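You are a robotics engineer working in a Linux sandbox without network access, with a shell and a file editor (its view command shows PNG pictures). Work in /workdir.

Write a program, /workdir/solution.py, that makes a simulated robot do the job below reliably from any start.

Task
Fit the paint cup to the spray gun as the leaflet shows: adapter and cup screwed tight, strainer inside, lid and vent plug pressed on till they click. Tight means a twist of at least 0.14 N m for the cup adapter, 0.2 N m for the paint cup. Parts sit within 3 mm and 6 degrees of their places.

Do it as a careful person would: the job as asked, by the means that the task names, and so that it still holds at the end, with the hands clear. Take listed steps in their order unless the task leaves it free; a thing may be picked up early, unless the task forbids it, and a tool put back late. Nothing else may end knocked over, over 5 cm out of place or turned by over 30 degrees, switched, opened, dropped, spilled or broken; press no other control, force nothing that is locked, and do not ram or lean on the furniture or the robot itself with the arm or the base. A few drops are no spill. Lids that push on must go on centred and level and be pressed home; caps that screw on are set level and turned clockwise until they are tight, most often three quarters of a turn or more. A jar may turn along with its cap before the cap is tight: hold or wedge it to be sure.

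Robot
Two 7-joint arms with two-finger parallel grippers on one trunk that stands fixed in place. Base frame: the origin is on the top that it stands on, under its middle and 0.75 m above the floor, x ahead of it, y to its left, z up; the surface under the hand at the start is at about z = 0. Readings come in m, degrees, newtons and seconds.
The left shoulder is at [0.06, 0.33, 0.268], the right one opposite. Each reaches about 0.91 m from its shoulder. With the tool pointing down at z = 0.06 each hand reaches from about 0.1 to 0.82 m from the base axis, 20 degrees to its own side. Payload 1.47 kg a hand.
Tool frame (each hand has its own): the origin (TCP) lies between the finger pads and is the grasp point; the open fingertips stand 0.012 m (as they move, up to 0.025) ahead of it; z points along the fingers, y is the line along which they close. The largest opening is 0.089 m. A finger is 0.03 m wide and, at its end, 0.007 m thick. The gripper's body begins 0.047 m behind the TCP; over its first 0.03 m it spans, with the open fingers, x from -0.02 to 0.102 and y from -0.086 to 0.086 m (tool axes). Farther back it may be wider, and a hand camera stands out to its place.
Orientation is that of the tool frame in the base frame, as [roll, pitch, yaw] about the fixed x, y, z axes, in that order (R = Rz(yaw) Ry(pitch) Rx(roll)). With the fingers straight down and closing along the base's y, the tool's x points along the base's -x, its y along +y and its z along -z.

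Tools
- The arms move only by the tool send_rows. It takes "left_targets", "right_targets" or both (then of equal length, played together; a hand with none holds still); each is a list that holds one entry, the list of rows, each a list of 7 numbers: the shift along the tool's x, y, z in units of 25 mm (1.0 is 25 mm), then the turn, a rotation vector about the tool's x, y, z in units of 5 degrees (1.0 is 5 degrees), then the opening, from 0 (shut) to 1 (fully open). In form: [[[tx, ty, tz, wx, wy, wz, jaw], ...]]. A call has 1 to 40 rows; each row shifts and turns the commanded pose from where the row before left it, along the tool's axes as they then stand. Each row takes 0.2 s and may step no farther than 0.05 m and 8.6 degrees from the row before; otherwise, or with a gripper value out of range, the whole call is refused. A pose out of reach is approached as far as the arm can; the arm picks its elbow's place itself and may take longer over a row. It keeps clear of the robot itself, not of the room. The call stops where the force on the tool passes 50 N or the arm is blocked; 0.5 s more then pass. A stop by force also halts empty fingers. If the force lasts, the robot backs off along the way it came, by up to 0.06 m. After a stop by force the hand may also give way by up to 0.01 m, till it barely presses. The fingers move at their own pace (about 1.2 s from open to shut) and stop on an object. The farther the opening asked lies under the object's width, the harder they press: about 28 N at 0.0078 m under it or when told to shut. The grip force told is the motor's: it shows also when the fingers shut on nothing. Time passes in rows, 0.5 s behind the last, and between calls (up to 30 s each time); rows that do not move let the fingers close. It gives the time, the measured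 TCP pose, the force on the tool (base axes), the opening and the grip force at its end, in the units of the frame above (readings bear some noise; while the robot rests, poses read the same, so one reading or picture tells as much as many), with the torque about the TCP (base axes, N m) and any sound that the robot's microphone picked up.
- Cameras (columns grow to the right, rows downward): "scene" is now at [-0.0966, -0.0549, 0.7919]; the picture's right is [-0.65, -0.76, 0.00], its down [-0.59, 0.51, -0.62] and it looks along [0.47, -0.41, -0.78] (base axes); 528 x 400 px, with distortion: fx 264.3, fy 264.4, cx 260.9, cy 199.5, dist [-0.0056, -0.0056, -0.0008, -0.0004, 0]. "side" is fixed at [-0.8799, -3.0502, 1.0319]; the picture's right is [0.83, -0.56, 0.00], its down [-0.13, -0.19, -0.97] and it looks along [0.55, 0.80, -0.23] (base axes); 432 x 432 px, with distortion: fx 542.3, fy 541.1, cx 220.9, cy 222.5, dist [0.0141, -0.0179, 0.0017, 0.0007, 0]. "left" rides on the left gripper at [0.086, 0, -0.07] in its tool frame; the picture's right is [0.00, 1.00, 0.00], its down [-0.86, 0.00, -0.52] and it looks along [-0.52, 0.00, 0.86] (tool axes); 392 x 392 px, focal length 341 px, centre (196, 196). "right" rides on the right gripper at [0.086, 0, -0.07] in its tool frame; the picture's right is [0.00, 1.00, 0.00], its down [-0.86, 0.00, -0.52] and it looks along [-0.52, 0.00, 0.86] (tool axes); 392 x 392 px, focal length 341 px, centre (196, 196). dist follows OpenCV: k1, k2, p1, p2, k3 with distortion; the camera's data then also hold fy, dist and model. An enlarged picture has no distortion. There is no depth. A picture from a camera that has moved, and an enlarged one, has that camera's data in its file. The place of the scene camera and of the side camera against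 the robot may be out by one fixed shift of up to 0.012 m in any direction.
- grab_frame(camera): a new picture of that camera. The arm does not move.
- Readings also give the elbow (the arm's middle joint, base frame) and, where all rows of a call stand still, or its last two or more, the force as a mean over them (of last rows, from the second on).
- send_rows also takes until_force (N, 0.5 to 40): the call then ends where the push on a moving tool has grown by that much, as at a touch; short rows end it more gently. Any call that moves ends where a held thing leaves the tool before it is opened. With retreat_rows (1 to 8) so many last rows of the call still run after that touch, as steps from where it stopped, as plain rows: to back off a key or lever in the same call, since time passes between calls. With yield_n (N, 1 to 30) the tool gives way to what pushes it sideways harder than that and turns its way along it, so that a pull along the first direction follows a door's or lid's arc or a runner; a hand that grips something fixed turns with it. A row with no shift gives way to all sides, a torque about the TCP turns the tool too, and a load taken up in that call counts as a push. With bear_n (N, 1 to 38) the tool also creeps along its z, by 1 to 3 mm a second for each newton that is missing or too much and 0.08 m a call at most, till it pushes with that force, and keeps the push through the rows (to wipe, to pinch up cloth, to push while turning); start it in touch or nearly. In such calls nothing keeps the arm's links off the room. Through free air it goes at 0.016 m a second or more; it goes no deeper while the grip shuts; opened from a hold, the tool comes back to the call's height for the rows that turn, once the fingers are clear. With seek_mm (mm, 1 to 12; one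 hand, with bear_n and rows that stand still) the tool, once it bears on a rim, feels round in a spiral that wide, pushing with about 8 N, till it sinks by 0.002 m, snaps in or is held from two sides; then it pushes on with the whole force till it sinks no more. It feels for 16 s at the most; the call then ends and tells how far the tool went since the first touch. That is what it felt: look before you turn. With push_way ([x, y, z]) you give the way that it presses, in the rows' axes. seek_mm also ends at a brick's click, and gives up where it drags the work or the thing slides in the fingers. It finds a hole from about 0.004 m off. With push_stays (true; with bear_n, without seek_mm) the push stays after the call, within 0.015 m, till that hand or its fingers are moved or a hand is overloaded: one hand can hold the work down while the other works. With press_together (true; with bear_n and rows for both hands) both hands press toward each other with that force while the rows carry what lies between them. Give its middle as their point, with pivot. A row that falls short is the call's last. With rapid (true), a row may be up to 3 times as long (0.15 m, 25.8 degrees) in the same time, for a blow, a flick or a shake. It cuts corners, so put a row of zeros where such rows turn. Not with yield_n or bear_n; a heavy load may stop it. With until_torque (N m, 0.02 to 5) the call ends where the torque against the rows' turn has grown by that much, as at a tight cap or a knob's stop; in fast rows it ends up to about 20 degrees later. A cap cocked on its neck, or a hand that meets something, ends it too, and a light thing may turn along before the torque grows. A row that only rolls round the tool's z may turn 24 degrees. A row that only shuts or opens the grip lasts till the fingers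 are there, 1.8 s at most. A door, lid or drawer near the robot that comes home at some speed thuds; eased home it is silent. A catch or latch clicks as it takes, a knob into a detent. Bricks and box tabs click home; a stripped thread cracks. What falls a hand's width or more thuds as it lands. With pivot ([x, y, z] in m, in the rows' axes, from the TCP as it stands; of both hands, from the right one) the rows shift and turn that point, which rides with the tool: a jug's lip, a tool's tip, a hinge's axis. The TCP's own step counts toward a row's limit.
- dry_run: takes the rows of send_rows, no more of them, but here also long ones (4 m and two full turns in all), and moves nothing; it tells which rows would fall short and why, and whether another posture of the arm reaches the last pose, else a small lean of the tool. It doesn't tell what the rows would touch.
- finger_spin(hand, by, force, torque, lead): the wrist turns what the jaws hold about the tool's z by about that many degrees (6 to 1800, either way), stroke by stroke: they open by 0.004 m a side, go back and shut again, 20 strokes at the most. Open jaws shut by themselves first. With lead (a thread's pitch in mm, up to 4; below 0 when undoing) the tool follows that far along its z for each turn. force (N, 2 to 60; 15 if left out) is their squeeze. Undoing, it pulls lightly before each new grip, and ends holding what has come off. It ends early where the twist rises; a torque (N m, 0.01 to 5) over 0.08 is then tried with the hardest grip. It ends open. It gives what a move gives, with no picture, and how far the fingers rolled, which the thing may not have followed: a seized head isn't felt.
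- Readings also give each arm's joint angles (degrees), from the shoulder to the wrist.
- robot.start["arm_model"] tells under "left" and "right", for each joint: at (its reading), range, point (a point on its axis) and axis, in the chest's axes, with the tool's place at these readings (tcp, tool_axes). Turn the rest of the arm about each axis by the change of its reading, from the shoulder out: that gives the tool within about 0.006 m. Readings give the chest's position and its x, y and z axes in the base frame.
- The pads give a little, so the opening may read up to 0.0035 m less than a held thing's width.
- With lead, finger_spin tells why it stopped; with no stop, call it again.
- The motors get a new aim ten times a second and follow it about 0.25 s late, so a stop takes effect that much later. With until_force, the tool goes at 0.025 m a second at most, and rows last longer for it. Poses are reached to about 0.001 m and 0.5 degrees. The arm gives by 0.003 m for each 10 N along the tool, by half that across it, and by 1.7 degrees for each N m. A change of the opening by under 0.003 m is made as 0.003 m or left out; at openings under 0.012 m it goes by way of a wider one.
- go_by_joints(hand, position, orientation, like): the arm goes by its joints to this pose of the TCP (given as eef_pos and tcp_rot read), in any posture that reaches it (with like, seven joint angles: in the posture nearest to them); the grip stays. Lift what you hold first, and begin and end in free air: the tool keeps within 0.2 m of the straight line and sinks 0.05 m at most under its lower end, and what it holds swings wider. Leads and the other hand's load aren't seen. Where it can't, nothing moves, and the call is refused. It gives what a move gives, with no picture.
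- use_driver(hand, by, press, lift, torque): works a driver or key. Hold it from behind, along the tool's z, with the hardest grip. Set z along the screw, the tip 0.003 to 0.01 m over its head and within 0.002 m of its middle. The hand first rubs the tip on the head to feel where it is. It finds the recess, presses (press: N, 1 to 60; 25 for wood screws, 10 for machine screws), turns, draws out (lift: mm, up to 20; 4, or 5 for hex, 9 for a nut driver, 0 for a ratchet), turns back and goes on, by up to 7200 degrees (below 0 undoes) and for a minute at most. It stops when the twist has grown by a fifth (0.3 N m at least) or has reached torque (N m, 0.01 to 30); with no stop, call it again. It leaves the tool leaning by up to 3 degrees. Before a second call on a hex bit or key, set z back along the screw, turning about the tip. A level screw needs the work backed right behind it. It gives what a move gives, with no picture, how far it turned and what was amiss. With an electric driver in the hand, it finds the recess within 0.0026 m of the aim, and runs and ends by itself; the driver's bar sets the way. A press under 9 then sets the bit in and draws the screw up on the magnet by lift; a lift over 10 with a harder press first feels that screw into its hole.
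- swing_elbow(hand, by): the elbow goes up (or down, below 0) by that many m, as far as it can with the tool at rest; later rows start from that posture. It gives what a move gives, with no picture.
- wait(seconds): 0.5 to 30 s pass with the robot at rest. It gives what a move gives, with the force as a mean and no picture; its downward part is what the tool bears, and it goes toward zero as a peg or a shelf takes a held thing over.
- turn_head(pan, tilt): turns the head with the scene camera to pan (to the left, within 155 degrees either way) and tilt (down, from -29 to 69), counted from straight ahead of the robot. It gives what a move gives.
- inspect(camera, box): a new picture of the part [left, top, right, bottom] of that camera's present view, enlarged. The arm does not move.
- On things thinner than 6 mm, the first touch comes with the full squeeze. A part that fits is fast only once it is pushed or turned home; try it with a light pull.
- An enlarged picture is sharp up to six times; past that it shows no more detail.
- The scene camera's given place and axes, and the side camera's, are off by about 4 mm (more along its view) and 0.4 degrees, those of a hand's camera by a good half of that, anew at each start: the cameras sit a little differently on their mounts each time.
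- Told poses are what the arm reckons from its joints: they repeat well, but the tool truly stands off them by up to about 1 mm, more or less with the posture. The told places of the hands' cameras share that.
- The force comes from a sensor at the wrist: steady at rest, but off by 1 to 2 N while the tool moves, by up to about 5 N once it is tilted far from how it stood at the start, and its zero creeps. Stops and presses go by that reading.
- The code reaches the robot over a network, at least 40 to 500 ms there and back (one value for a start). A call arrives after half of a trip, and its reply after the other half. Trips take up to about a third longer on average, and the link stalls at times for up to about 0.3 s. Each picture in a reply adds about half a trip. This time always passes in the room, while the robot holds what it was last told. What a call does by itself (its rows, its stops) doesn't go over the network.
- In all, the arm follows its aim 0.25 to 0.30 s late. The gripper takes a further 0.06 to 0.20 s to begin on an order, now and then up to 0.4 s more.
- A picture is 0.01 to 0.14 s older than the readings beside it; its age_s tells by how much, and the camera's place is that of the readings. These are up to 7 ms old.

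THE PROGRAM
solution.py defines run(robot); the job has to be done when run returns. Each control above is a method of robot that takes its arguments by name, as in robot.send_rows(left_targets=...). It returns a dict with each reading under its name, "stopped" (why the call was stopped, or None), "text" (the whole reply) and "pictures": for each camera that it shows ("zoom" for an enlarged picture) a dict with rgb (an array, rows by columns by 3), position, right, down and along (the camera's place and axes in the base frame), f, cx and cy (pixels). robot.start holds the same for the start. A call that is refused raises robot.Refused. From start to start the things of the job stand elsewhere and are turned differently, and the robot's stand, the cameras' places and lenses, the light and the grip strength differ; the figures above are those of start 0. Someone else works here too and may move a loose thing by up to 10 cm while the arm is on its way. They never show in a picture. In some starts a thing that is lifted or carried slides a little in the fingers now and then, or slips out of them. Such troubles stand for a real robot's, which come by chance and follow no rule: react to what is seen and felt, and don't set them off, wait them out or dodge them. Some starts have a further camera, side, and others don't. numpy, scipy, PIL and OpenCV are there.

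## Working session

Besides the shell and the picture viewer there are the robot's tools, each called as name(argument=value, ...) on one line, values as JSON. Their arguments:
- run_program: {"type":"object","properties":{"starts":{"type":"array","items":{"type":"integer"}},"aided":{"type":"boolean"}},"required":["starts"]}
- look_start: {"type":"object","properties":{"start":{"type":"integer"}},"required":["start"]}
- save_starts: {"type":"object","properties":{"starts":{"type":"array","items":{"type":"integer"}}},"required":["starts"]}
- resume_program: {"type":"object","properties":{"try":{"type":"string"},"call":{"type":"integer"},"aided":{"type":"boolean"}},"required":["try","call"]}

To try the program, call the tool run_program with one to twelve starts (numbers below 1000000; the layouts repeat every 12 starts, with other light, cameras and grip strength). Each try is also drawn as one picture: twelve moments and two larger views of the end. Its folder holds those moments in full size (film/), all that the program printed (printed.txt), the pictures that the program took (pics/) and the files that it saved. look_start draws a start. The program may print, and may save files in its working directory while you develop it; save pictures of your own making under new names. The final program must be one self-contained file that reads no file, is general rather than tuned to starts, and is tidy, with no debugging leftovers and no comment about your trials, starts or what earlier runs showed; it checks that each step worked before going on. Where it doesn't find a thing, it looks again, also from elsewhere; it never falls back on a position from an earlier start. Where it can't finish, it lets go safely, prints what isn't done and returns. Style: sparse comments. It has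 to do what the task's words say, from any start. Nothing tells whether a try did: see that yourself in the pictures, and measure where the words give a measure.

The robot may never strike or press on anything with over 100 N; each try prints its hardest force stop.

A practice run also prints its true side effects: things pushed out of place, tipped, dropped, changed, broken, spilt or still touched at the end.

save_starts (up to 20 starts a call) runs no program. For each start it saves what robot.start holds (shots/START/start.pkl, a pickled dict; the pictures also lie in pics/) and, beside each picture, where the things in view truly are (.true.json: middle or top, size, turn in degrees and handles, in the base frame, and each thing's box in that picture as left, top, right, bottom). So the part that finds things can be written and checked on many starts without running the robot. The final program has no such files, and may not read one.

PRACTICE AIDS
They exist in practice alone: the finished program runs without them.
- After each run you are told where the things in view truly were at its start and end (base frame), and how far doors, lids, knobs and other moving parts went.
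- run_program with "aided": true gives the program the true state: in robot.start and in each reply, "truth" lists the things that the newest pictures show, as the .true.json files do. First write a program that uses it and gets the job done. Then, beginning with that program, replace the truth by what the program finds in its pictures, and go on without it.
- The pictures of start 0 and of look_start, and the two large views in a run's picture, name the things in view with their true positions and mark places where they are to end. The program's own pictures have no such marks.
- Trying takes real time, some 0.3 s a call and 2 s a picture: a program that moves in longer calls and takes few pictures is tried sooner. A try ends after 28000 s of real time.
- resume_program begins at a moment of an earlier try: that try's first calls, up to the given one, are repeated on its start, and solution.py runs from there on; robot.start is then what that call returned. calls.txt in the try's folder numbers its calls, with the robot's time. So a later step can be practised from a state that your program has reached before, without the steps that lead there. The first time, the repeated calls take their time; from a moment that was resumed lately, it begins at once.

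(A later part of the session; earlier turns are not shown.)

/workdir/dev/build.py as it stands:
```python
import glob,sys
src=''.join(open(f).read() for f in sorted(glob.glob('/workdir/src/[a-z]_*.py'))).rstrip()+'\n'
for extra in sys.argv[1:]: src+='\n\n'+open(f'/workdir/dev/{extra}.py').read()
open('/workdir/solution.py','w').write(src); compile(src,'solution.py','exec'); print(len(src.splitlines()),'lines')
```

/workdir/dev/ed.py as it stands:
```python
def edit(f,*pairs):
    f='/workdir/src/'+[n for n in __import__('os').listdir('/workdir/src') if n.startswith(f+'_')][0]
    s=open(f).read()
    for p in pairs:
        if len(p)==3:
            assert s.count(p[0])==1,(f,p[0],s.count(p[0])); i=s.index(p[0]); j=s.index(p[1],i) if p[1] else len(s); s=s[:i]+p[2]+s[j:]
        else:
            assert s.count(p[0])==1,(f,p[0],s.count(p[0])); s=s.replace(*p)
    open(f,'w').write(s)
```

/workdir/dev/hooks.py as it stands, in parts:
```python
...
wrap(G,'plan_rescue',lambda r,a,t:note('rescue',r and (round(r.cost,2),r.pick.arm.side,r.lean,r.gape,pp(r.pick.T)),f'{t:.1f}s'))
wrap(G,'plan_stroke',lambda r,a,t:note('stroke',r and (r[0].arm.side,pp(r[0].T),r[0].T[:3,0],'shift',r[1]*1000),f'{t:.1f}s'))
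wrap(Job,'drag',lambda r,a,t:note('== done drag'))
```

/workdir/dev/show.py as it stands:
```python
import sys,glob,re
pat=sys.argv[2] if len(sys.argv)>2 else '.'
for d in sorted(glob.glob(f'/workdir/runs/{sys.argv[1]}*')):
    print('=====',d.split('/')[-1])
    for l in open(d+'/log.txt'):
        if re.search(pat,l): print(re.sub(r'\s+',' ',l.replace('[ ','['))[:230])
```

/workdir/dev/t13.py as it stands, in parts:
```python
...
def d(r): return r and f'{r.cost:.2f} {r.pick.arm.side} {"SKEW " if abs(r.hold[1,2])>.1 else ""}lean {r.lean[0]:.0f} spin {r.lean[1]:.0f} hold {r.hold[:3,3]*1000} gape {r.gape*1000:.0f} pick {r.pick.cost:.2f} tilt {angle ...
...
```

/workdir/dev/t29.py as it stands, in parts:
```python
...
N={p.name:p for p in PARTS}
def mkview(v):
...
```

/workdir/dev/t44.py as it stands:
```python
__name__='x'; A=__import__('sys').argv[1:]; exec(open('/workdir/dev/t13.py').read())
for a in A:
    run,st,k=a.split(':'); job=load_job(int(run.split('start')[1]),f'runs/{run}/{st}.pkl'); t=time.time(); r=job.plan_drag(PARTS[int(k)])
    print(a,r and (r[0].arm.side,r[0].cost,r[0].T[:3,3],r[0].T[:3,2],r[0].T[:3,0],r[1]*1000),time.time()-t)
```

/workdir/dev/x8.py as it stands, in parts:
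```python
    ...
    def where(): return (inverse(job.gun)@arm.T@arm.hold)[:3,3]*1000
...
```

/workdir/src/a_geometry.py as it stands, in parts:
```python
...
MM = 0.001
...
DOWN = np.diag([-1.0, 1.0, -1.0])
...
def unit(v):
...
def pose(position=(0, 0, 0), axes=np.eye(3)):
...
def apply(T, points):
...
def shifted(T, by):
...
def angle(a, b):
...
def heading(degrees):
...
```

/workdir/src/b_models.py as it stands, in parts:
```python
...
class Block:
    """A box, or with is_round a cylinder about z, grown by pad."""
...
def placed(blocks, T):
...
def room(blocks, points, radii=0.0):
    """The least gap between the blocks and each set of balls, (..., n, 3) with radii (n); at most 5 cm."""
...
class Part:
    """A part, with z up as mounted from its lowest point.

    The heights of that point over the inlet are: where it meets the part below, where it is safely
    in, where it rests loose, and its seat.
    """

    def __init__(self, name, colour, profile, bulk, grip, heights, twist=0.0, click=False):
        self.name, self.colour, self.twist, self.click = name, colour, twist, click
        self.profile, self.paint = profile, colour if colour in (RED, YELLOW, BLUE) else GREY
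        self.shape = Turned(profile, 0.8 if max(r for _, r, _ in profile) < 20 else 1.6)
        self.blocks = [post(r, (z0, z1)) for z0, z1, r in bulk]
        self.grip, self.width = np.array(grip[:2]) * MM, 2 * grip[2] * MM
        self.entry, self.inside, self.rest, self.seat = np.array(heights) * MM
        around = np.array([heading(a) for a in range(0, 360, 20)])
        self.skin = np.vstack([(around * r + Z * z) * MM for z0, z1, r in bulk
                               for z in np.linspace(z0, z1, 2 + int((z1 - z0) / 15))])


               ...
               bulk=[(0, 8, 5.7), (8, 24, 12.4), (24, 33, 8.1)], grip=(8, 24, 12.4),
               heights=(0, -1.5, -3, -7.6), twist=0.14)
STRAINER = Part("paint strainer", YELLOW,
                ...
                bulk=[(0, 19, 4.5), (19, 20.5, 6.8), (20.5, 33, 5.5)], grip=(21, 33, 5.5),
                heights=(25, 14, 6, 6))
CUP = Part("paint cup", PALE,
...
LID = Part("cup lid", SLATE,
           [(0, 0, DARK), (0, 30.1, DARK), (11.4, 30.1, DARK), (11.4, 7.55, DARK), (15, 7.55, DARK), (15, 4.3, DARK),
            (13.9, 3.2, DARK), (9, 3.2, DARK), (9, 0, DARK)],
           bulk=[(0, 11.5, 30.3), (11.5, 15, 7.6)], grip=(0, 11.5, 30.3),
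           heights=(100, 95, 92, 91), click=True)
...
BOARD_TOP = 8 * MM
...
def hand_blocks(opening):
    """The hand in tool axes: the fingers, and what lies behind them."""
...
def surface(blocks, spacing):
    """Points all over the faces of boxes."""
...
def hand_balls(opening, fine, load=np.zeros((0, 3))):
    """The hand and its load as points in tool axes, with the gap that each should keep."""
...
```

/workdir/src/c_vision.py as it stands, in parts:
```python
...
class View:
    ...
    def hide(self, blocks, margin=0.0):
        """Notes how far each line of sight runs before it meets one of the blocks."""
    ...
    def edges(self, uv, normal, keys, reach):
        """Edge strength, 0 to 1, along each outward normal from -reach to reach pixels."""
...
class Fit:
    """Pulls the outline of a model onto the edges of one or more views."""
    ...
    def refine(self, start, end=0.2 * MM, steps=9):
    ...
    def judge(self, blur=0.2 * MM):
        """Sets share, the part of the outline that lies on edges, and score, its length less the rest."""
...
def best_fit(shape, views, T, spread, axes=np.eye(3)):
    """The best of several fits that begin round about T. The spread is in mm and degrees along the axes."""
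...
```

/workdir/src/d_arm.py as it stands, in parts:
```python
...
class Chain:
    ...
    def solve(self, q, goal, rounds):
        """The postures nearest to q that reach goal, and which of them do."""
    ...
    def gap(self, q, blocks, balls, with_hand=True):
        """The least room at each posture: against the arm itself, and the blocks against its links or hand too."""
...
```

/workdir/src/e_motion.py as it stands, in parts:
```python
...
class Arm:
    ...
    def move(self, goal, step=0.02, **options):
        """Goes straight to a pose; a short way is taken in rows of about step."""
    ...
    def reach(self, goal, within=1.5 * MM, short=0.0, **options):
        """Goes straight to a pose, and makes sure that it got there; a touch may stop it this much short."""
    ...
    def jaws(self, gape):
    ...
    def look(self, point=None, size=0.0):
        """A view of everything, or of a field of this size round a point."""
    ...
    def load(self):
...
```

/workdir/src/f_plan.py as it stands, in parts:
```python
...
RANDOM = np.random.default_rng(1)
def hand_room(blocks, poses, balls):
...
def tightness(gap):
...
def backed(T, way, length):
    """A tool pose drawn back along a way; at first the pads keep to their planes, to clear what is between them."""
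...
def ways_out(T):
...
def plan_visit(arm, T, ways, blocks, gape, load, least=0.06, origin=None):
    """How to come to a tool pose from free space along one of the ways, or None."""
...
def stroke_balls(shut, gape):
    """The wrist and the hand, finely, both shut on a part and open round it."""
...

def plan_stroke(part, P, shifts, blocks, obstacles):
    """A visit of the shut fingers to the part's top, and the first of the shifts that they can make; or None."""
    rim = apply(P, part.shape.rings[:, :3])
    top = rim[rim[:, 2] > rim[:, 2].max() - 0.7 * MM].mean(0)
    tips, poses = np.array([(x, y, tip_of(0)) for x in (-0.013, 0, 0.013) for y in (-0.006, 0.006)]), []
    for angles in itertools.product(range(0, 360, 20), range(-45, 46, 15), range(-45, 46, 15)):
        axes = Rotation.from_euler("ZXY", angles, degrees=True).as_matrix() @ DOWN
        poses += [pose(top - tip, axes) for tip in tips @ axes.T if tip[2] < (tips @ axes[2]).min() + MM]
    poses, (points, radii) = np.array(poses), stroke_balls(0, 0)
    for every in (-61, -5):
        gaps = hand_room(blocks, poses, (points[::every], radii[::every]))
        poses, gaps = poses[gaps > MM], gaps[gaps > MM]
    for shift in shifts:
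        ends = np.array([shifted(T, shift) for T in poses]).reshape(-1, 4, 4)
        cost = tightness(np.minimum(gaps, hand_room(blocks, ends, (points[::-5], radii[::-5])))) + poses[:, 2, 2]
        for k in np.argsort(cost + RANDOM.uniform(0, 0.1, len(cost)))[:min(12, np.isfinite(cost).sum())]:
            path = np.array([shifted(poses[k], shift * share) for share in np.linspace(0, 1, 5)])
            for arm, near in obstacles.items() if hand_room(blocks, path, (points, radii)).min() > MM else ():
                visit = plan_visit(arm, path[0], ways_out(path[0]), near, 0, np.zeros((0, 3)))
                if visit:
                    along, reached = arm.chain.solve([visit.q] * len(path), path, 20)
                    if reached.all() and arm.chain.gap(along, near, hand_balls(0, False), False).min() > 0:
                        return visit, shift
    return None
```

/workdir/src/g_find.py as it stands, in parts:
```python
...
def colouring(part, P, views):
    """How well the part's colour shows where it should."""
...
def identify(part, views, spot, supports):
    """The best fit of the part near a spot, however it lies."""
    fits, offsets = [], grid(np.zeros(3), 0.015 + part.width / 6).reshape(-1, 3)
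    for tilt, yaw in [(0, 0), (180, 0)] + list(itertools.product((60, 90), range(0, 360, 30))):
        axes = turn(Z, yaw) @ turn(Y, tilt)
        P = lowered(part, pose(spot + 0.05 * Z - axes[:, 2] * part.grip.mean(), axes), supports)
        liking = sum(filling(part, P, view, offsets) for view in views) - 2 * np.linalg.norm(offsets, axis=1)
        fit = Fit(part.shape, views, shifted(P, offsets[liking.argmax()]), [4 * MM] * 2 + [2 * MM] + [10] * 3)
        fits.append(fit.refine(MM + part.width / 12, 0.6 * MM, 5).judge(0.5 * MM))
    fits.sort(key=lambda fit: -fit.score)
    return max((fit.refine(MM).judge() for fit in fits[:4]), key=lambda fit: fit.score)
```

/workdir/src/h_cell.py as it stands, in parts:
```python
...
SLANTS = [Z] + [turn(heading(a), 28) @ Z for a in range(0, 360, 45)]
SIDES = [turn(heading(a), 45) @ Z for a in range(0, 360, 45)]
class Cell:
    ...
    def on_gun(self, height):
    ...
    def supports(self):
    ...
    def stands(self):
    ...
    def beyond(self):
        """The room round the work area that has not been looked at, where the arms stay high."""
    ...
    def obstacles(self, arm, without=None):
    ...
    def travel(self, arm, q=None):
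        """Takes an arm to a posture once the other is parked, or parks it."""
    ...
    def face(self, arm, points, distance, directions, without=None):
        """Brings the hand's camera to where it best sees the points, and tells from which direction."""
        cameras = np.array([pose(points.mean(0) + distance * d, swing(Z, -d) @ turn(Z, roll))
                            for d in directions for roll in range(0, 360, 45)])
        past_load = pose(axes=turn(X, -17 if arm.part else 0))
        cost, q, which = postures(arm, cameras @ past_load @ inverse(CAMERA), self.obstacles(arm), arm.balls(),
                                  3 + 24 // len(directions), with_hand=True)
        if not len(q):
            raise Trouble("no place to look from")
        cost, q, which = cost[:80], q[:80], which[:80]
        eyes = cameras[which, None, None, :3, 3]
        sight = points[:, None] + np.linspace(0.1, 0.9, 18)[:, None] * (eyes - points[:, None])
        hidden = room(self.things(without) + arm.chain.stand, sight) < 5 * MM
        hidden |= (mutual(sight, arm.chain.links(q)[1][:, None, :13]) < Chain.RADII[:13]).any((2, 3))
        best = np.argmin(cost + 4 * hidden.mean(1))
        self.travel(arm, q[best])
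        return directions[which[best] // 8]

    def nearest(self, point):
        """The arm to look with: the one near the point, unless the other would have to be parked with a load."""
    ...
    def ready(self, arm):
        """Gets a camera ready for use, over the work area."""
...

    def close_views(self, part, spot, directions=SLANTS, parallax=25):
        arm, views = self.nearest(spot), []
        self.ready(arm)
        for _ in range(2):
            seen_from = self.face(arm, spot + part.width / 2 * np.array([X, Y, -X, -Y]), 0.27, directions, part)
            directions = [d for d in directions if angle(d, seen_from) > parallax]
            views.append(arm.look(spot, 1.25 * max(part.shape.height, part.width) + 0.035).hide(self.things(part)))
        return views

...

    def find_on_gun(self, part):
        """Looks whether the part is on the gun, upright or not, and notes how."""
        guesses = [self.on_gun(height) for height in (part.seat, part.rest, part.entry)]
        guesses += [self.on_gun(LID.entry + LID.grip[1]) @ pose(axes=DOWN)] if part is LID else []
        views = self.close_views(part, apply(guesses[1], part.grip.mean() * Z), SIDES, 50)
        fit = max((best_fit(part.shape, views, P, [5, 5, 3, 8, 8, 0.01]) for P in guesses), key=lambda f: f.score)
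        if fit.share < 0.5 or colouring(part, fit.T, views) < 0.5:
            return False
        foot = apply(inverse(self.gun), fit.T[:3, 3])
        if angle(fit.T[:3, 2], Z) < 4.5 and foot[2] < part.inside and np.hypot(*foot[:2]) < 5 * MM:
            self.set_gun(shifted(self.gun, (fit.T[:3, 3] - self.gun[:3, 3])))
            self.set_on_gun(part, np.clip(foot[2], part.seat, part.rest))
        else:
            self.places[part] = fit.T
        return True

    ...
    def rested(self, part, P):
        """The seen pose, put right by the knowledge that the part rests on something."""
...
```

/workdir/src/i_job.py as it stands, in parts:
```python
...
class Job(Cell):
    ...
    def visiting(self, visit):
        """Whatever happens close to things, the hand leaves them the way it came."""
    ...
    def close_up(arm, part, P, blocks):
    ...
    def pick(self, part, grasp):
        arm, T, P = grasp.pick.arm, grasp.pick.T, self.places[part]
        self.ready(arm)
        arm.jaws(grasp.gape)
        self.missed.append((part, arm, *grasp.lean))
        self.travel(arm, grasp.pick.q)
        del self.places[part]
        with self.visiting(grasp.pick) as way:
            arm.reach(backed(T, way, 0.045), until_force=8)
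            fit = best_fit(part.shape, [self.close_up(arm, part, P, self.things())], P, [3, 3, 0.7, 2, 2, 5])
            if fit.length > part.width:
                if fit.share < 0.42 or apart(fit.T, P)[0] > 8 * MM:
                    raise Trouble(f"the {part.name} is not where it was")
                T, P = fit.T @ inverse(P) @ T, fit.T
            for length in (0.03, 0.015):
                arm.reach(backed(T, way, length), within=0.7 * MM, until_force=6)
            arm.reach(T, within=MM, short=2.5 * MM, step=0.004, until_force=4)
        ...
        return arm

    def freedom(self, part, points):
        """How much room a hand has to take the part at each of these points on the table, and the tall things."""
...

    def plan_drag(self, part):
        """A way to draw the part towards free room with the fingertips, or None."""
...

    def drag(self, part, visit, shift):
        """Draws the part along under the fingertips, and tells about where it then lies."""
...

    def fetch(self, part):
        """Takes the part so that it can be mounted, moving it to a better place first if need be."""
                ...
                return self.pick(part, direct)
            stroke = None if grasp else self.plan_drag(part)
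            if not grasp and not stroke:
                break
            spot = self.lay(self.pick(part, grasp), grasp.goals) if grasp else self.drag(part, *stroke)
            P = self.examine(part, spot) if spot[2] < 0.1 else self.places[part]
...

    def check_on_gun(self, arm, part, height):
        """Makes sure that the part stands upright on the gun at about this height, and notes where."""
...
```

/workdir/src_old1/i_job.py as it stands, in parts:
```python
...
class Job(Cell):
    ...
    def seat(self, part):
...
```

```bash
cd /workdir && export OMP_NUM_THREADS=1 && python - <<'E'
exec(open('dev/ed.py').read())
edit('f',('''def plan_stroke(''',None,'''def plan_push(part, P, shifts, blocks, obstacles):
    """A visit of the shut fingers from which they can push the part by one of the shifts, and that shift; or None."""
    rim, own = apply(P, part.shape.rings[:, :3]), placed(part.blocks, P)
    axes = Rotation.from_euler("ZXY", list(itertools.product(range(0, 360, 20), *[range(-45, 46, 15)] * 2)),
                               degrees=True).as_matrix() @ DOWN
    fingers = surface(hand_blocks(0)[0][::3], 4 * MM) @ axes.transpose(0, 2, 1)
    (points, radii), lowest = stroke_balls(0, 0), fingers[..., 2].min(1)
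    for shift, depth in itertools.product(shifts, np.ptp(rim[:, 2]) * np.array([0.6, 0.3])):
        frame = np.array([unit(shift), np.cross(Z, unit(shift)), Z]).T
        upper, (ahead, aside, up) = rim[rim[:, 2] > rim[:, 2].max() - depth] @ frame, (fingers @ frame).T
        ahead = np.where(up < lowest + depth, ahead, -1)
        front = np.ma.array(aside, mask=ahead < ahead.max(0) - 3 * MM)
        contact = [upper[:, 0].min() - 4 * MM, upper[:, 1].mean(), upper[:, 2].max() - depth]
        places = (contact - np.array([ahead.max(0), front.mean(0), lowest]).T) @ frame.T
        paths = np.array([[pose(place + share * shift, R) for share in (0, 0.5, 1)] for place, R in zip(places, axes)])
        cost = axes[:, 2, 2] - np.minimum(np.array(front.ptp(0)) / 0.02, 1)
        for every in (-61, -5):
            gaps = hand_room(blocks, paths, (points[::every], radii[::every])).min(1)
            paths, cost, gaps = paths[gaps > MM], cost[gaps > MM], gaps[gaps > MM]
        for path in paths[np.argsort(cost + tightness(gaps) + RANDOM.uniform(0, 0.1, len(cost)))[:8]]:
            for arm, near in obstacles.items() if hand_room(blocks, path, (points, radii)).min() > MM else ():
                visit = plan_visit(arm, path[0], ways_out(path[0]), near + own, 0, np.zeros((0, 3)))
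                if visit:
                    along, reached = arm.chain.solve([visit.q] * len(path), path, 20)
                    if reached.all() and arm.chain.gap(along, near, hand_balls(0, False), False).min() > 0:
                        return visit, shift
    return None


'''))
edit('i',('''    def plan_drag(self, part):''','''    def fetch(self, part):''','''    def plan_nudge(self, part):
        """A way to push the part towards free room, or None."""
        P, things = self.places[part], self.things(part)
        shifts = np.array([0.045 * heading(a) for a in range(0, 360, 20)])
        skin = apply(P, part.skin) + 2 * MM * Z
        gaps = np.array([room(things, skin + share * shifts[:, None]) for share in (0, 0.1, 0.3, 0.6)])
        shifts = shifts[gaps.min(0) > min(gaps[0, 0], MM) - 1.5 * MM]
        free = self.freedom(part, apply(P, part.shape.middle) * [1, 1, 0] + BOARD_TOP * Z + shifts)[0]
        return plan_push(part, P, shifts[np.argsort(-free)], things + self.beyond() + self.stands(),
                         {arm: self.obstacles(arm, part) for arm in self.arms})

    def nudge(self, part, visit, shift):
        """Pushes the part along with the shut fingers, and tells about where it then lies."""
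        arm = visit.arm
        arm.jaws(0)
        self.travel(arm, visit.q)
        with self.visiting(visit) as way:
            for length in (0.03, 0.015):
                arm.reach(backed(visit.T, way, length), until_force=6)
            arm.reach(visit.T, short=3 * MM, step=0.004, until_force=4)
            start = arm.T
            arm.move(shifted(start, shift), step=0.003, until_force=6)
            self.places[part] = shifted(self.places[part], 0.85 * (arm.T[:3, 3] - start[:3, 3]))
            arm.reach(start, within=3 * MM, until_force=6)
        return apply(self.places[part], part.grip.mean() * Z)

'''),('''            stroke = None if grasp else self.plan_drag(part)
            if not grasp and not stroke:''','''            push = None if grasp else self.plan_nudge(part)
            if not grasp and not push:'''),("self.drag(part, *stroke)","self.nudge(part, *push)"))
E
sed -i "s/'plan_stroke'/'plan_push'/; s/note('stroke'/note('push'/; s/Job,'drag'/Job,'nudge'/; s/done drag/done nudge/" dev/hooks.py; sed -i 's/plan_drag/plan_nudge/' dev/t44.py
python dev/t44.py 022_start22:s367:3 022_start23:s460:4 022_start22:s367:4
python - <<'E'
import re,glob,collections,numpy as np
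S=collections.defaultdict(list)
for f in glob.glob('/workdir/runs/02[0245]*/log.txt'):
    for m in re.finditer(r'id_(\w+) share ([\d.]+)',open(f).read()): S[m.group(1)].append(float(m.group(2)))
for k,v in S.items(): print(k,len(v),sorted(v)[:26])
E
```

```text
022_start22:s367:3 ('right', np.float64(0.8431248307947938), array([ 0.03, -0.22,  0.04]), array([ 0.08, -0.54, -0.84]), array([-0.95,  0.21, -0.22]), array([42.29, 15.39,  0.  ])) 0.9336528778076172
022_start23:s460:4 ('right', np.float64(1.0974028823820252), array([ 0.21, -0.27,  0.04]), array([-0.26,  0.68, -0.68]), array([ 0.97,  0.18, -0.18]), array([ 22.5 , -38.97,   0.  ])) 2.5571765899658203
022_start22:s367:4 None 7.703892230987549
pter 40 [0.55, 0.57, 0.58, 0.59, 0.59, 0.61, 0.62, 0.62, 0.63, 0.64, 0.64, 0.64, 0.64, 0.64, 0.65, 0.65, 0.65, 0.65, 0.66, 0.66, 0.66, 0.67, 0.67, 0.67, 0.67, 0.67]
iner 24 [0.79, 0.79, 0.79, 0.8, 0.81, 0.81, 0.82, 0.82, 0.82, 0.83, 0.83, 0.83, 0.84, 0.84, 0.85, 0.85, 0.85, 0.86, 0.86, 0.86, 0.87, 0.88, 0.89, 0.89]
cup 43 [0.01, 0.06, 0.07, 0.22, 0.26, 0.26, 0.27, 0.29, 0.3, 0.31, 0.33, 0.33, 0.34, 0.36, 0.38, 0.38, 0.39, 0.4, 0.71, 0.73, 0.74, 0.74, 0.74, 0.75, 0.75, 0.75]
lid 33 [0.56, 0.76, 0.76, 0.76, 0.77, 0.77, 0.78, 0.79, 0.8, 0.8, 0.8, 0.8, 0.81, 0.81, 0.81, 0.81, 0.81, 0.81, 0.82, 0.82, 0.82, 0.83, 0.83, 0.83, 0.83, 0.83]
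plug 69 [0.09, 0.1, 0.1, 0.1, 0.11, 0.11, 0.11, 0.13, 0.14, 0.15, 0.35, 0.66, 0.7, 0.7, 0.72, 0.72, 0.73, 0.73, 0.73, 0.73, 0.73, 0.75, 0.76, 0.76, 0.76, 0.77]
```

```bash
cd /workdir && export OMP_NUM_THREADS=1 && python - <<'E'
exec(open('dev/ed.py').read())
edit('b',('''    in, where it rests loose, and its seat.
    """

    def __init__(self, name, colour, profile, bulk, grip, heights, twist=0.0, click=False):
        self.name, self.colour, self.twist, self.click = name, colour, twist, click
''','''    in, where it rests loose, and its seat. A sure sighting has this share of its outline on edges.
    """

    def __init__(self, name, colour, profile, bulk, grip, heights, sure=0.69, twist=0.0, click=False):
        self.name, self.colour, self.sure, self.twist, self.click = name, colour, sure, twist, click
'''),("heights=(0, -1.5, -3, -7.6), twist","heights=(0, -1.5, -3, -7.6), sure=0.56, twist"))
edit('g',("itertools.product((60, 90), range(0, 360, 30))","itertools.product((50, 90, 130), range(0, 360, 30))"),
('''    return max((fit.refine(MM).judge() for fit in fits[:4]), key=lambda fit: fit.score)
''','''    fits = [fit.refine(MM).judge() for fit in fits[:4]]
    P = max(fits, key=lambda fit: fit.score).T
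    for bearing in range(0, 360, 60):
        fit = Fit(part.shape, views, P, [4 * MM] * 3 + [20] * 3, P[:3, :3])
        fits.append(fit.nudge(np.append([0, 0, 0], 0.35 * heading(bearing))).refine(2 * MM).judge())
    return max(fits, key=lambda fit: fit.score)
'''))
edit('h',('''    def close_views(''','''    def find_on_gun(''','''    def close_views(self, part, spot, directions, parallax, views=()):
        """Adds two close views of a spot, from directions that differ by the parallax."""
        arm, views = self.nearest(spot), list(views)
        self.ready(arm)
        for _ in range(2):
            fresh = [d for d in directions if all(angle(d, view.eye - spot) > parallax for view in views)]
            self.face(arm, spot + part.width / 2 * np.array([X, Y, -X, -Y]), 0.27, fresh or directions, part)
            views.append(arm.look(spot, 1.25 * max(part.shape.height, part.width) + 0.035).hide(self.things(part)))
        return views

    def examine(self, part, spot):
        """The part's pose if it lies at the spot, from two close looks or, in doubt, four; or None."""
        views = self.close_views(part, spot, SLANTS, 24)
        fit = identify(part, views, spot, self.supports())
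        if part.sure - 0.3 < fit.share < part.sure and colouring(part, fit.T, views) > 0.3:
            spot = apply(fit.T, part.grip.mean() * Z)
            with contextlib.suppress(Trouble):
                views = self.close_views(part, spot, SLANTS + SIDES, 24, views)
                fit = identify(part, views, spot, self.supports())
        if fit.share > part.sure - 0.15 and colouring(part, fit.T, views) > 0.5:
            return self.rested(part, fit.T)
        return None

'''),
('''        guesses += [self.on_gun(LID.entry + LID.grip[1]) @ pose(axes=DOWN)] if part is LID else []
''','''        guesses += [self.on_gun(part.entry + height) @ pose(axes=DOWN) for height in (part.grip[1], part.shape.height)]
'''),
('''"""Brings the hand's camera to where it best sees the points, and tells from which direction."""''','''"""Brings the hand's camera to where it best sees the points, from one of the directions."""'''),
('''        best = np.argmin(cost + 4 * hidden.mean(1))
        self.travel(arm, q[best])
        return directions[which[best] // 8]
''','''        self.travel(arm, q[np.argmin(cost + 4 * hidden.mean(1))])
'''))
edit('i',('''            fit = best_fit(part.shape, [self.close_up(arm, part, P, self.things())], P, [3, 3, 0.7, 2, 2, 5])
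            if fit.length > part.width:
                if fit.share < 0.42 or apart''','''            view = self.close_up(arm, part, P, self.things())
            fit, reverse = (best_fit(part.shape, [view], guess, [3, 3, 0.7, 2, 2, 5])
                            for guess in (P, P @ pose(2 * part.grip.mean() * Z, DOWN)))
            if fit.length > part.width:
                if fit.share < max(0.42, reverse.share - 0.1) or apart'''))
E
cat > dev/t46.py <<'E'
exec(open('/workdir/dev/t29.py').read().split("if __name__")[0])
import multiprocessing as mp
cv2.setNumThreads(1)
def one(f):
    name,vs,spot,sup=pickle.load(open(f,'rb'))
    n=int(f.split('id')[-1][:-4]); old=re.search(rf'fit {n} id_\w+ share ([\d.]+).*\n.*centre \[(.*?)\] tilt ([\d.]+)',open(os.path.dirname(f)+'/../log.txt').read())
    views=[mkview(v) for v in vs]; t=time.time(); fit=identify(N[name],views,spot,[Block(T,h) for T,h in sup]); c=apply(fit.T,N[name].shape.middle)*1000
    dev=np.linalg.norm(c-np.array(old.group(2).split(),float)); tl=angle(fit.T[:3,2],Z)
    if fit.share>.38 and (abs(fit.share-float(old.group(1)))>.05 or dev>1.5 or abs(tl-float(old.group(3)))>3 or fit.share<N[name].sure): print(f.split('/')[1],n,name[-4:],old.group(1),'->',round(fit.share,2),round(dev,1),'tilt',old.group(3),round(tl),'col',round(colouring(N[name],fit.T,views),2),f'{time.time()-t:.1f}s',flush=True)
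with mp.Pool(2) as p: p.map(one,sorted(glob.glob(f'runs/{sys.argv[1]}/data/id*.pkl')))
E
time python dev/t46.py '02[245]*'
```

```text
022_start15 2 iner 0.79 -> 0.73 0.2 tilt 0.4 1 col 0.91 3.2s
022_start18 2 iner 0.79 -> 0.65 0.2 tilt 0.3 0 col 0.85 3.1s
022_start17 1 pter 0.55 -> 0.56 0.8 tilt 91.8 91 col 0.85 3.5s
022_start17 2 iner 0.82 -> 0.76 0.2 tilt 0.3 0 col 1.0 3.3s
025_start22 13 plug 0.35 -> 0.85 2.7 tilt 8.5 92 col 0.92 2.4s
024_start23 2 plug 0.66 -> 0.84 6.0 tilt 48.0 133 col 0.96 2.4s
025_start22 1  lid 0.56 -> 0.82 0.8 tilt 13.0 11 col 0.95 3.7s
real	2m58.614s
user	5m22.143s
sys	0m28.251s
```

```bash
cd /workdir && export OMP_NUM_THREADS=1 && sed -i 's/heights=(25, 14, 6, 6))/heights=(25, 14, 6, 6), sure=0.62)/' src/b_models.py && cat > dev/t47.py <<'E'
exec(open('/workdir/dev/t29.py').read().split("if __name__")[0])
import multiprocessing as mp
cv2.setNumThreads(1)
def one(f):
    d=pickle.load(open(f,'rb'))
    if d['tag'] not in('pick','check_on_gun'): return
    part=N[d['name']]; v=[mkview(x) for x in d['views']]; P=d['T']
    a,b=(best_fit(part.shape,v,g,[3,3,.7,2,2,5]) for g in (P,P@pose(2*part.grip.mean()*Z,DOWN)))
    return d['tag'],part.name,round(a.share,2),round(b.share-a.share,2),f[5:].replace('/data/','')[:-4]
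with mp.Pool(2) as p: R=[r for r in p.map(one,sorted(glob.glob(f'runs/02[0245]*/data/f*.pkl'))) if r]
for tag in ('pick','check_on_gun'):
  for n in N:
    rr=[r for r in R if r[:2]==(tag,n)]
    print(tag,n,len(rr),'low',[(float(r[2]),r[4]) for r in sorted(rr,key=lambda r:r[2])[:3]],'rev',[(float(r[3]),r[4]) for r in sorted(rr,key=lambda r:-r[3])[:3]])
E
python dev/t47.py
```

```text
pick cup adapter 34 low [(0.01, '022_start14f06'), (0.56, '020_start7f14'), (0.58, '020_start7f08')] rev [(-0.0, '022_start14f06'), (-0.06, '020_start7f08'), (-0.07, '020_start7f12')]
pick paint strainer 21 low [(0.72, '022_start18f14'), (0.75, '022_start15f14'), (0.78, '022_start14f16')] rev [(-0.46, '020_start5f18'), (-0.46, '022_start13f14'), (-0.46, '022_start21f17')]
pick paint cup 22 low [(0.45, '020_start4f22'), (0.46, '022_start16f23'), (0.53, '022_start20f23')] rev [(-0.04, '022_start18f24'), (-0.05, '020_start0f22'), (-0.05, '020_start8f52')]
pick cup lid 24 low [(0.14, '020_start0f30'), (0.41, '025_start22f02'), (0.73, '025_start22f04')] rev [(0.07, '022_start12f39'), (0.06, '020_start4f32'), (0.06, '022_start16f34')]
pick vent plug 38 low [(0.0, '020_start5f56'), (0.0, '022_start20f47'), (0.0, '022_start23f42')] rev [(0.22, '024_start23f03'), (0.0, '020_start5f56'), (0.0, '022_start20f47')]
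check_on_gun cup adapter 41 low [(0.06, '020_start8f30'), (0.66, '022_start15f12'), (0.66, '022_start18f12')] rev [(-0.02, '020_start8f30'), (-0.23, '022_start17f13'), (-0.24, '020_start5f16')]
check_on_gun paint strainer 40 low [(0.72, '022_start18f23'), (0.73, '022_start18f22'), (0.8, '022_start15f29')] rev [(-0.52, '022_start15f29'), (-0.53, '022_start18f23'), (-0.55, '022_start15f30')]
check_on_gun paint cup 42 low [(0.59, '022_start18f31'), (0.62, '022_start20f35'), (0.65, '022_start21f31')] rev [(-0.06, '020_start4f31'), (-0.06, '022_start13f28'), (-0.06, '022_start21f31')]
check_on_gun cup lid 41 low [(0.77, '020_start10f42'), (0.79, '022_start18f39'), (0.79, '022_start18f40')] rev [(0.06, '020_start2f39'), (0.06, '020_start3f36'), (0.06, '020_start3f37')]
check_on_gun vent plug 39 low [(0.51, '025_start22f32'), (0.52, '024_start23f21'), (0.54, '025_start22f33')] rev [(0.25, '024_start23f29'), (0.24, '024_start23f17'), (0.24, '024_start23f25')]
```

```bash
cd /workdir && python - <<'E'
exec(open('dev/ed.py').read())
edit('i',("if fit.share < max(0.42, reverse.share - 0.1) or apart","if fit.share < 0.42 or reverse.score > 1.3 * fit.score or apart"))
E
python dev/sheet.py 025_start22 31 32 33 23; python dev/show.py 025 'fit 3[123]|touch' | tail -8 | cut -c1-200; python dev/build.py x9 hooks
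```

```text
[605 1408s] touch {} load [123.32 124.88 -168.41] F [0.2 -1.5 2.5] M [0.13 0.09 -0.02] 
[649 1462s] fit 31 held share 0.84 [0.84] [179.28 -45.01 288.24] z[0. -0. 1.] moved [-0. -0.12 -0.07] [-0.03 0.08 -0.02] 
[651 1466s] touch {} load [-0.29 -0.32 101.26] F [0.4 -0.9 1. ] M [0.03 -0.05 0.12] 
[664 1478s] fit 32 check_on_gun share 0.51 [0.51] [179.78 -44.22 276.25] z[0.01 0.02 1. ] moved [0.63 0.98 0.25] [-1.28 0.41 0. ] 
[667 1482s] touch {} tip [-0.16 -0.16 119.84] F [0.7 -0.9 1.1] M [0.14 0.09 -0.02] 
[668 1486s] touch {'bear_n': 14} tip [-0.54 0.51 119.34] F [-1.1 -2.8 14.5] M [0.05 0.12 -0.02] 
[669 1489s] touch {'bear_n': 22} tip [-0.82 0.49 118.24] F [-1.4 -6.4 22. ] M [-0.06 0.15 -0.03] 
[675 1495s] fit 33 check_on_gun share 0.53 [0.53] [179.73 -44.23 275.31] z[0. 0.02 1. ] moved [-0.09 -0.05 0.3 ] [-1.07 0.13 0. ] 
2094 lines
```

View /workdir/dev/a.png

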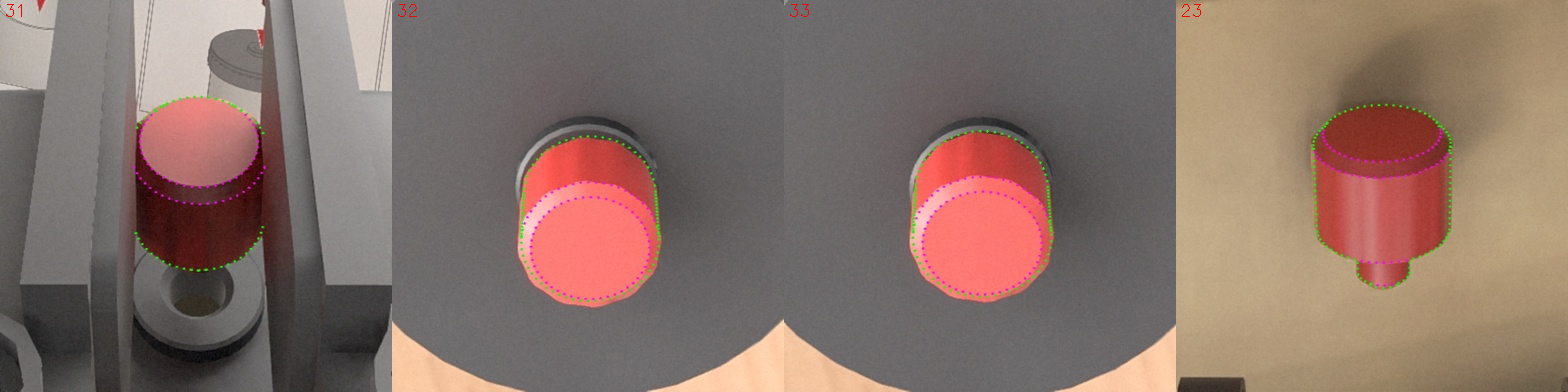

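resume_program(try="022_start23", call=460, aided=true)

```text
start 23: the program ran to its end; ended at 2365 s after 844 calls; force stops 0; side effects: none; picture: runs/026_start23/film.png
truly, at the start (base frame, m): spray gun middle [0.291, -0.228, 0.098], turned -147.0 degrees; paint strainer middle [0.198, -0.131, 0.025], turned -47.0 degrees; cup adapter middle [0.163, -0.175, 0.021], turned 113.0 degrees; paint cup middle [0.367, -0.497, 0.028], turned -69.0 degrees; cup lid middle [0.212, -0.411, 0.016], turned -96.0 degrees; vent plug middle [0.177, -0.351, 0.016], turned -164.0 degrees; webcam middle [0.351, 0.108, 0.044], turned 90.0 degrees; desk calendar middle [0.565, 0.095, 0.064], turned 94.0 degrees; spray gun leaflet middle [0.648, -0.25, 0.133], turned -90.0 degrees; spray gun board middle [0.225, -0.275, 0.015], turned -85.0 degrees; portable hard drive middle [0.29, 0.24, 0.011], turned 98.0 degrees; computer monitor power button middle [0.491, 0.303, 0.084], slid to -0.0 (shut 0.0, open 0.004)
truly, at the end (base frame, m): spray gun middle [0.291, -0.228, 0.098], turned -147.0 degrees; cup adapter middle [0.304, -0.22, 0.185], turned 56.0 degrees; paint cup middle [0.304, -0.22, 0.234], turned 105.0 degrees; cup lid middle [0.304, -0.22, 0.275], turned 84.0 degrees; vent plug middle [0.304, -0.22, 0.285], turned 86.0 degrees
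truly, parts that move: computer monitor power button slides from 0 (shut) to 4 (open) mm: -0 at the start, -0 to -0 on the way, -0 at the end
Looking again: the vent plug has rolled away.
Looking again: the vent plug cannot be taken where it lies.
Looking again: the vent plug cannot be taken where it lies.
Looking again: the vent plug slipped out of the hand.
Looking again: the vent plug slipped out of the hand.
```

```bash
cd /workdir; python dev/show.py 026 'push|touch|stopped|id_|done|TROUBLE|grasp|pick|held|heard' | grep -v -E 'grasp None|no place to look' | cut -c1-190 | head -80
```

```text
===== 026_start23
[0 3s] push ('right', '[205.02 -267.33 38.41] z[-0.26 0.68 -0.68]', array([0.97, 0.18, -0.18]), 'shift', array([22.5 , -38.97, 0. ])) 2.5s 
[22 35s] send_rows stopped: stopped in row 7 (right hand): the force on the tool changed by as much as was asked; the commanded pose now l 
[25 39s] == done nudge 
[47 71s] fit 1 id_plug share 0.84 [0.86 0.83] [224.38 -262.77 15.66] z[-0.05 -1. -0.01] moved [0.99 0.67 -2.33] [ 0.24 0.34 -32.84] 
[47 74s] push ('right', '[205.45 -267.53 38.42] z[-0.26 0.68 -0.68]', array([0.97, 0.18, -0.18]), 'shift', array([22.5 , -38.97, 0. ])) 2.6s 
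[64 104s] send_rows stopped: stopped in row 7 (right hand): the force on the tool changed by as much as was asked; the commanded pose now l 
[67 108s] == done nudge 
[76 121s] fit 2 id_plug share 0.86 [0.84 0.88] [225.81 -263.34 17.66] z[-0.09 -1. -0.02] moved [-0.89 2.18 -5.18] [0.81 -0.62 25.06] 
[76 123s] push ('right', '[210.83 -272.5 44.38] z[-0.01 0.73 -0.68]', array([0.97, -0.16, -0.18]), 'shift', array([ 7.81, -44.32, 0. ])) 2.3s 
[95 150s] send_rows stopped: stopped in row 4 (right hand): the force on the tool changed by as much as was asked; the commanded pose now l 
[99 158s] == done nudge 
[117 183s] fit 3 id_plug share 0.39 [0.5 0.28] [265.24 -288.89 12.62] z[-0.79 -0.51 -0.34] moved [3.95 0.41 -1.96] [0.52 13.89 -0.15] 
[117 183s] fetch TROUBLE the vent plug has rolled away 
[146 225s] fit 4 id_plug share 0.79 [0.85 0.74] [220.66 -262.53 15.59] z[-0.13 -0.99 -0.02] moved [0.13 -0.01 0.04] [0. -0.04 0. ] 
[146 227s] push ('right', '[211.1 -268.2 47.72] z[0.06 0.73 -0.68]', array([-0.3 , 0.66, 0.68]), 'shift', array([ 7.81, -44.32, 0. ])) 1.9s 
[166 255s] send_rows stopped: stopped in row 6 (right hand): the force on the tool changed by as much as was asked; the commanded pose now l 
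[169 259s] == done nudge 
[192 287s] fit 5 id_plug share 0.80 [0.86 0.74] [220.33 -262.67 15.23] z[-0.14 -0.99 -0.02] moved [0.05 -0.01 -0.01] [-0.02 -0.01 0. ] 
[192 289s] push ('right', '[210.57 -268.32 47.72] z[0.06 0.73 -0.68]', array([-0.3 , 0.66, 0.68]), 'shift', array([ 7.81, -44.32, 0. ])) 1.9s 
[207 315s] send_rows stopped: stopped in row 6 (right hand): the force on the tool changed by as much as was asked; the commanded pose now l 
[210 319s] == done nudge 
[238 354s] fit 6 id_plug share 0.81 [0.88 0.74] [220.42 -263.75 16.04] z[-0.14 -0.99 -0.01] moved [-0.04 -0.01 0. ] [0.01 0.03 -0. ] 
[238 357s] push ('right', '[209.88 -276.09 43.88] z[-0.26 0.75 -0.61]', array([0.93, 0.04, -0.35]), 'shift', array([ 7.81, -44.32, 0. ])) 2.2s 
[252 384s] send_rows stopped: stopped in row 5 (right hand): the force on the tool changed by as much as was asked; the commanded pose now l 
[255 387s] == done nudge 
[271 413s] fit 7 id_plug share 0.80 [0.86 0.75] [221.65 -264.07 15.29] z[-0.18 -0.98 -0.02] moved [0.04 -0. -0.01] [0.01 -0.01 0. ] 
[271 415s] push ('right', '[211.56 -269.39 47.73] z[0.06 0.73 -0.68]', array([-0.3 , 0.66, 0.68]), 'shift', array([ 7.81, -44.32, 0. ])) 1.9s 
[298 465s] send_rows stopped: stopped in row 6 (right hand): the force on the tool changed by as much as was asked; the commanded pose now l 
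[301 470s] == done nudge 
[326 516s] fit 8 id_plug share 0.80 [0.86 0.74] [222.46 -264.79 15.5 ] z[-0.22 -0.98 -0.01] moved [0. -0. -0.01] [0.02 0. 0. ] 
[326 518s] push ('right', '[211.83 -269.86 47.73] z[0.06 0.73 -0.68]', array([-0.3 , 0.66, 0.68]), 'shift', array([ 7.81, -44.32, 0. ])) 1.7s 
[348 556s] send_rows stopped: stopped in row 6 (right hand): the force on the tool changed by as much as was asked; the commanded pose now l 
[351 562s] == done nudge 
[371 599s] fit 9 id_plug share 0.80 [0.87 0.74] [222.57 -266.1 15.73] z[-0.24 -0.97 -0.01] moved [-0.02 0.03 0.01] [0.02 -0. 0. ] 
[371 599s] fetch TROUBLE the vent plug cannot be taken where it lies 
[398 648s] fit 10 id_plug share 0.81 [0.87 0.75] [222.7 -265.95 15.83] z[-0.23 -0.97 -0.01] moved [0.36 -0.01 0.07] [0.01 0.01 -0. ] 
[398 650s] push ('right', '[212. -271.01 47.76] z[0.06 0.73 -0.68]', array([-0.3 , 0.66, 0.68]), 'shift', array([ 7.81, -44.32, 0. ])) 1.7s 
[417 690s] send_rows stopped: stopped in row 7 (right hand): the force on the tool changed by as much as was asked; the commanded pose now l 
[420 695s] == done nudge 
[450 752s] fit 11 id_plug share 0.80 [0.86 0.74] [223.16 -266.71 15.04] z[-0.24 -0.97 -0.01] moved [0.08 -0. 0. ] [0.04 -0.03 0. ] 
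[450 754s] push ('right', '[211.95 -271.66 47.75] z[0.06 0.73 -0.68]', array([-0.3 , 0.66, 0.68]), 'shift', array([ 7.81, -44.32, 0. ])) 1.7s 
[461 775s] follow TROUBLE the right arm left its way (None) 
[469 790s] send_rows stopped: stopped in row 6 (right hand): the force on the tool changed by as much as was asked; the commanded pose now l 
[472 795s] == done nudge 
[493 837s] fit 12 id_plug share 0.80 [0.74 0.88] [223.2 -267.52 15.92] z[-0.24 -0.97 -0.01] moved [-0.01 0. -0. ] [-0.05 0.11 0. ] 
[493 839s] push ('right', '[211.83 -272.47 47.75] z[0.06 0.73 -0.68]', array([-0.3 , 0.66, 0.68]), 'shift', array([ 7.81, -44.32, 0. ])) 1.8s 
[509 868s] send_rows stopped: stopped in row 6 (right hand): the force on the tool changed by as much as was asked; the commanded pose now l 
[512 872s] == done nudge 
[534 913s] fit 13 id_plug share 0.80 [0.74 0.87] [223.43 -268.36 15.38] z[-0.24 -0.97 -0.01] moved [0.04 -0.01 -0. ] [0.02 -0.08 0. ] 
[534 916s] push ('right', '[212.62 -273.36 47.77] z[0.06 0.73 -0.68]', array([-0.3 , 0.66, 0.68]), 'shift', array([ 7.81, -44.32, 0. ])) 1.8s 
[548 945s] send_rows stopped: stopped in row 6 (right hand): the force on the tool changed by as much as was asked; the commanded pose now l 
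[551 951s] == done nudge 
[574 993s] fit 14 id_plug share 0.80 [0.86 0.75] [224.3 -268.97 15.27] z[-0.29 -0.96 -0.02] moved [0.05 -0.02 -0.01] [-0.02 0.02 -0. ] 
[574 995s] push ('right', '[212.59 -273.54 47.76] z[0.06 0.73 -0.68]', array([-0.3 , 0.66, 0.68]), 'shift', array([ 7.81, -44.32, 0. ])) 1.9s 
[590 1033s] send_rows stopped: stopped in row 6 (right hand): the force on the tool changed by as much as was asked; the commanded pose now l 
[593 1039s] == done nudge 
[620 1082s] fit 15 id_plug share 0.80 [0.87 0.73] [224.29 -269.77 16.15] z[-0.27 -0.96 -0.02] moved [-0.06 -0. -0. ] [0.06 0.02 0. ] 
[620 1082s] fetch TROUBLE the vent plug cannot be taken where it lies 
[647 1127s] fit 16 id_plug share 0.81 [0.74 0.88] [224.19 -269.96 15.8 ] z[-0.27 -0.96 -0.01] moved [0.32 0.72 -0.14] [ 0.64 0.02 -15.67] 
[647 1129s] push ('right', '[207.36 -273.77 43. ] z[0. 0.5 -0.87]', array([1., -0., 0.]), 'shift', array([ 7.81, -44.32, 0. ])) 1.9s 
[671 1169s] send_rows stopped: stopped in row 7 (right hand): the force on the tool changed by as much as was asked; the commanded pose now l 
[674 1175s] == done nudge 
[696 1216s] fit 17 id_plug share 0.82 [0.87 0.76] [221.34 -276.42 15.05] z[-0.12 -0.99 -0.01] moved [0.07 -0. -0.01] [0.07 -0.06 0. ] 
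[696 1217s] grasp 5.20 right (np.int64(-30), np.int64(0)) hold [-4.7 0. 33.74] gape 22 pick 1.12 [218.21 -303.1 36.48] z[0.1 0.86 -0.5 ] [ 12. -68. -93. 166. -25. 77. -108.] 0.7s 
[719 1253s] fit 20 held share 0.57 [0.57] [217.27 -315.84 85.31] z[-0.12 -0.99 -0.01] moved [0.21 0.07 0.06] [0. -0.3 -0.02] 
[719 1253s] == done pick vent plug 
[723 1264s] send_rows stopped: stopped in row 6 (right hand): the held thing left the tool; the commanded pose is now the measured one 
[726 1268s] lay TROUBLE the vent plug slipped out of the hand 
[726 1268s] fetch TROUBLE the vent plug slipped out of the hand 
[749 1299s] fit 21 id_plug share 0.87 [0.84 0.9 ] [233.73 -511.08 8.67] z[0.59 0.81 -0.01] moved [-0.22 0.01 0.03] [-0.07 -0.03 0. ] 
[749 1300s] grasp 3.81 right (np.int64(90), np.int64(180)) hold [-24.2 0. 20.48] gape 29 pick 0.74 [247.98 -491.53 27.8 ] z[0. 0. -1.] [15. -59. -64. 166. -58. 66. -52.] 0.5s 
[762 1319s] send_rows stopped: stopped in row 1 (right hand): the held thing left the tool; the commanded pose is now the measured one 
[763 1321s] reach TROUBLE the vent plug slipped out of the hand 
[763 1321s] pick TROUBLE the vent plug slipped out of the hand 
[763 1321s] fetch TROUBLE the vent plug slipped out of the hand 
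[786 1355s] fit 24 id_plug share 0.86 [0.89 0.84] [255.29 -512.23 7.51] z[0.14 0.99 -0.01] moved [-0.02 -0.02 -0. ] [-0.02 -0. 0. ] 
[786 1356s] grasp 4.54 right (np.int64(90), np.int64(180)) hold [-24.2 0. 20.48] gape 29 pick 0.82 [258.71 -488.27 27.81] z[0. 0. -1.] [11. -47. -57. 167. -49. 55. -85.] 0.4s 
[800 1379s] fit 27 held share 0.76 [0.76] [255.79 -511.34 67.97] z[0.14 0.99 -0. ] moved [-0.08 0.13 0.08] [0. -0.37 0. ] 
[800 1379s] == done pick vent plug 
```

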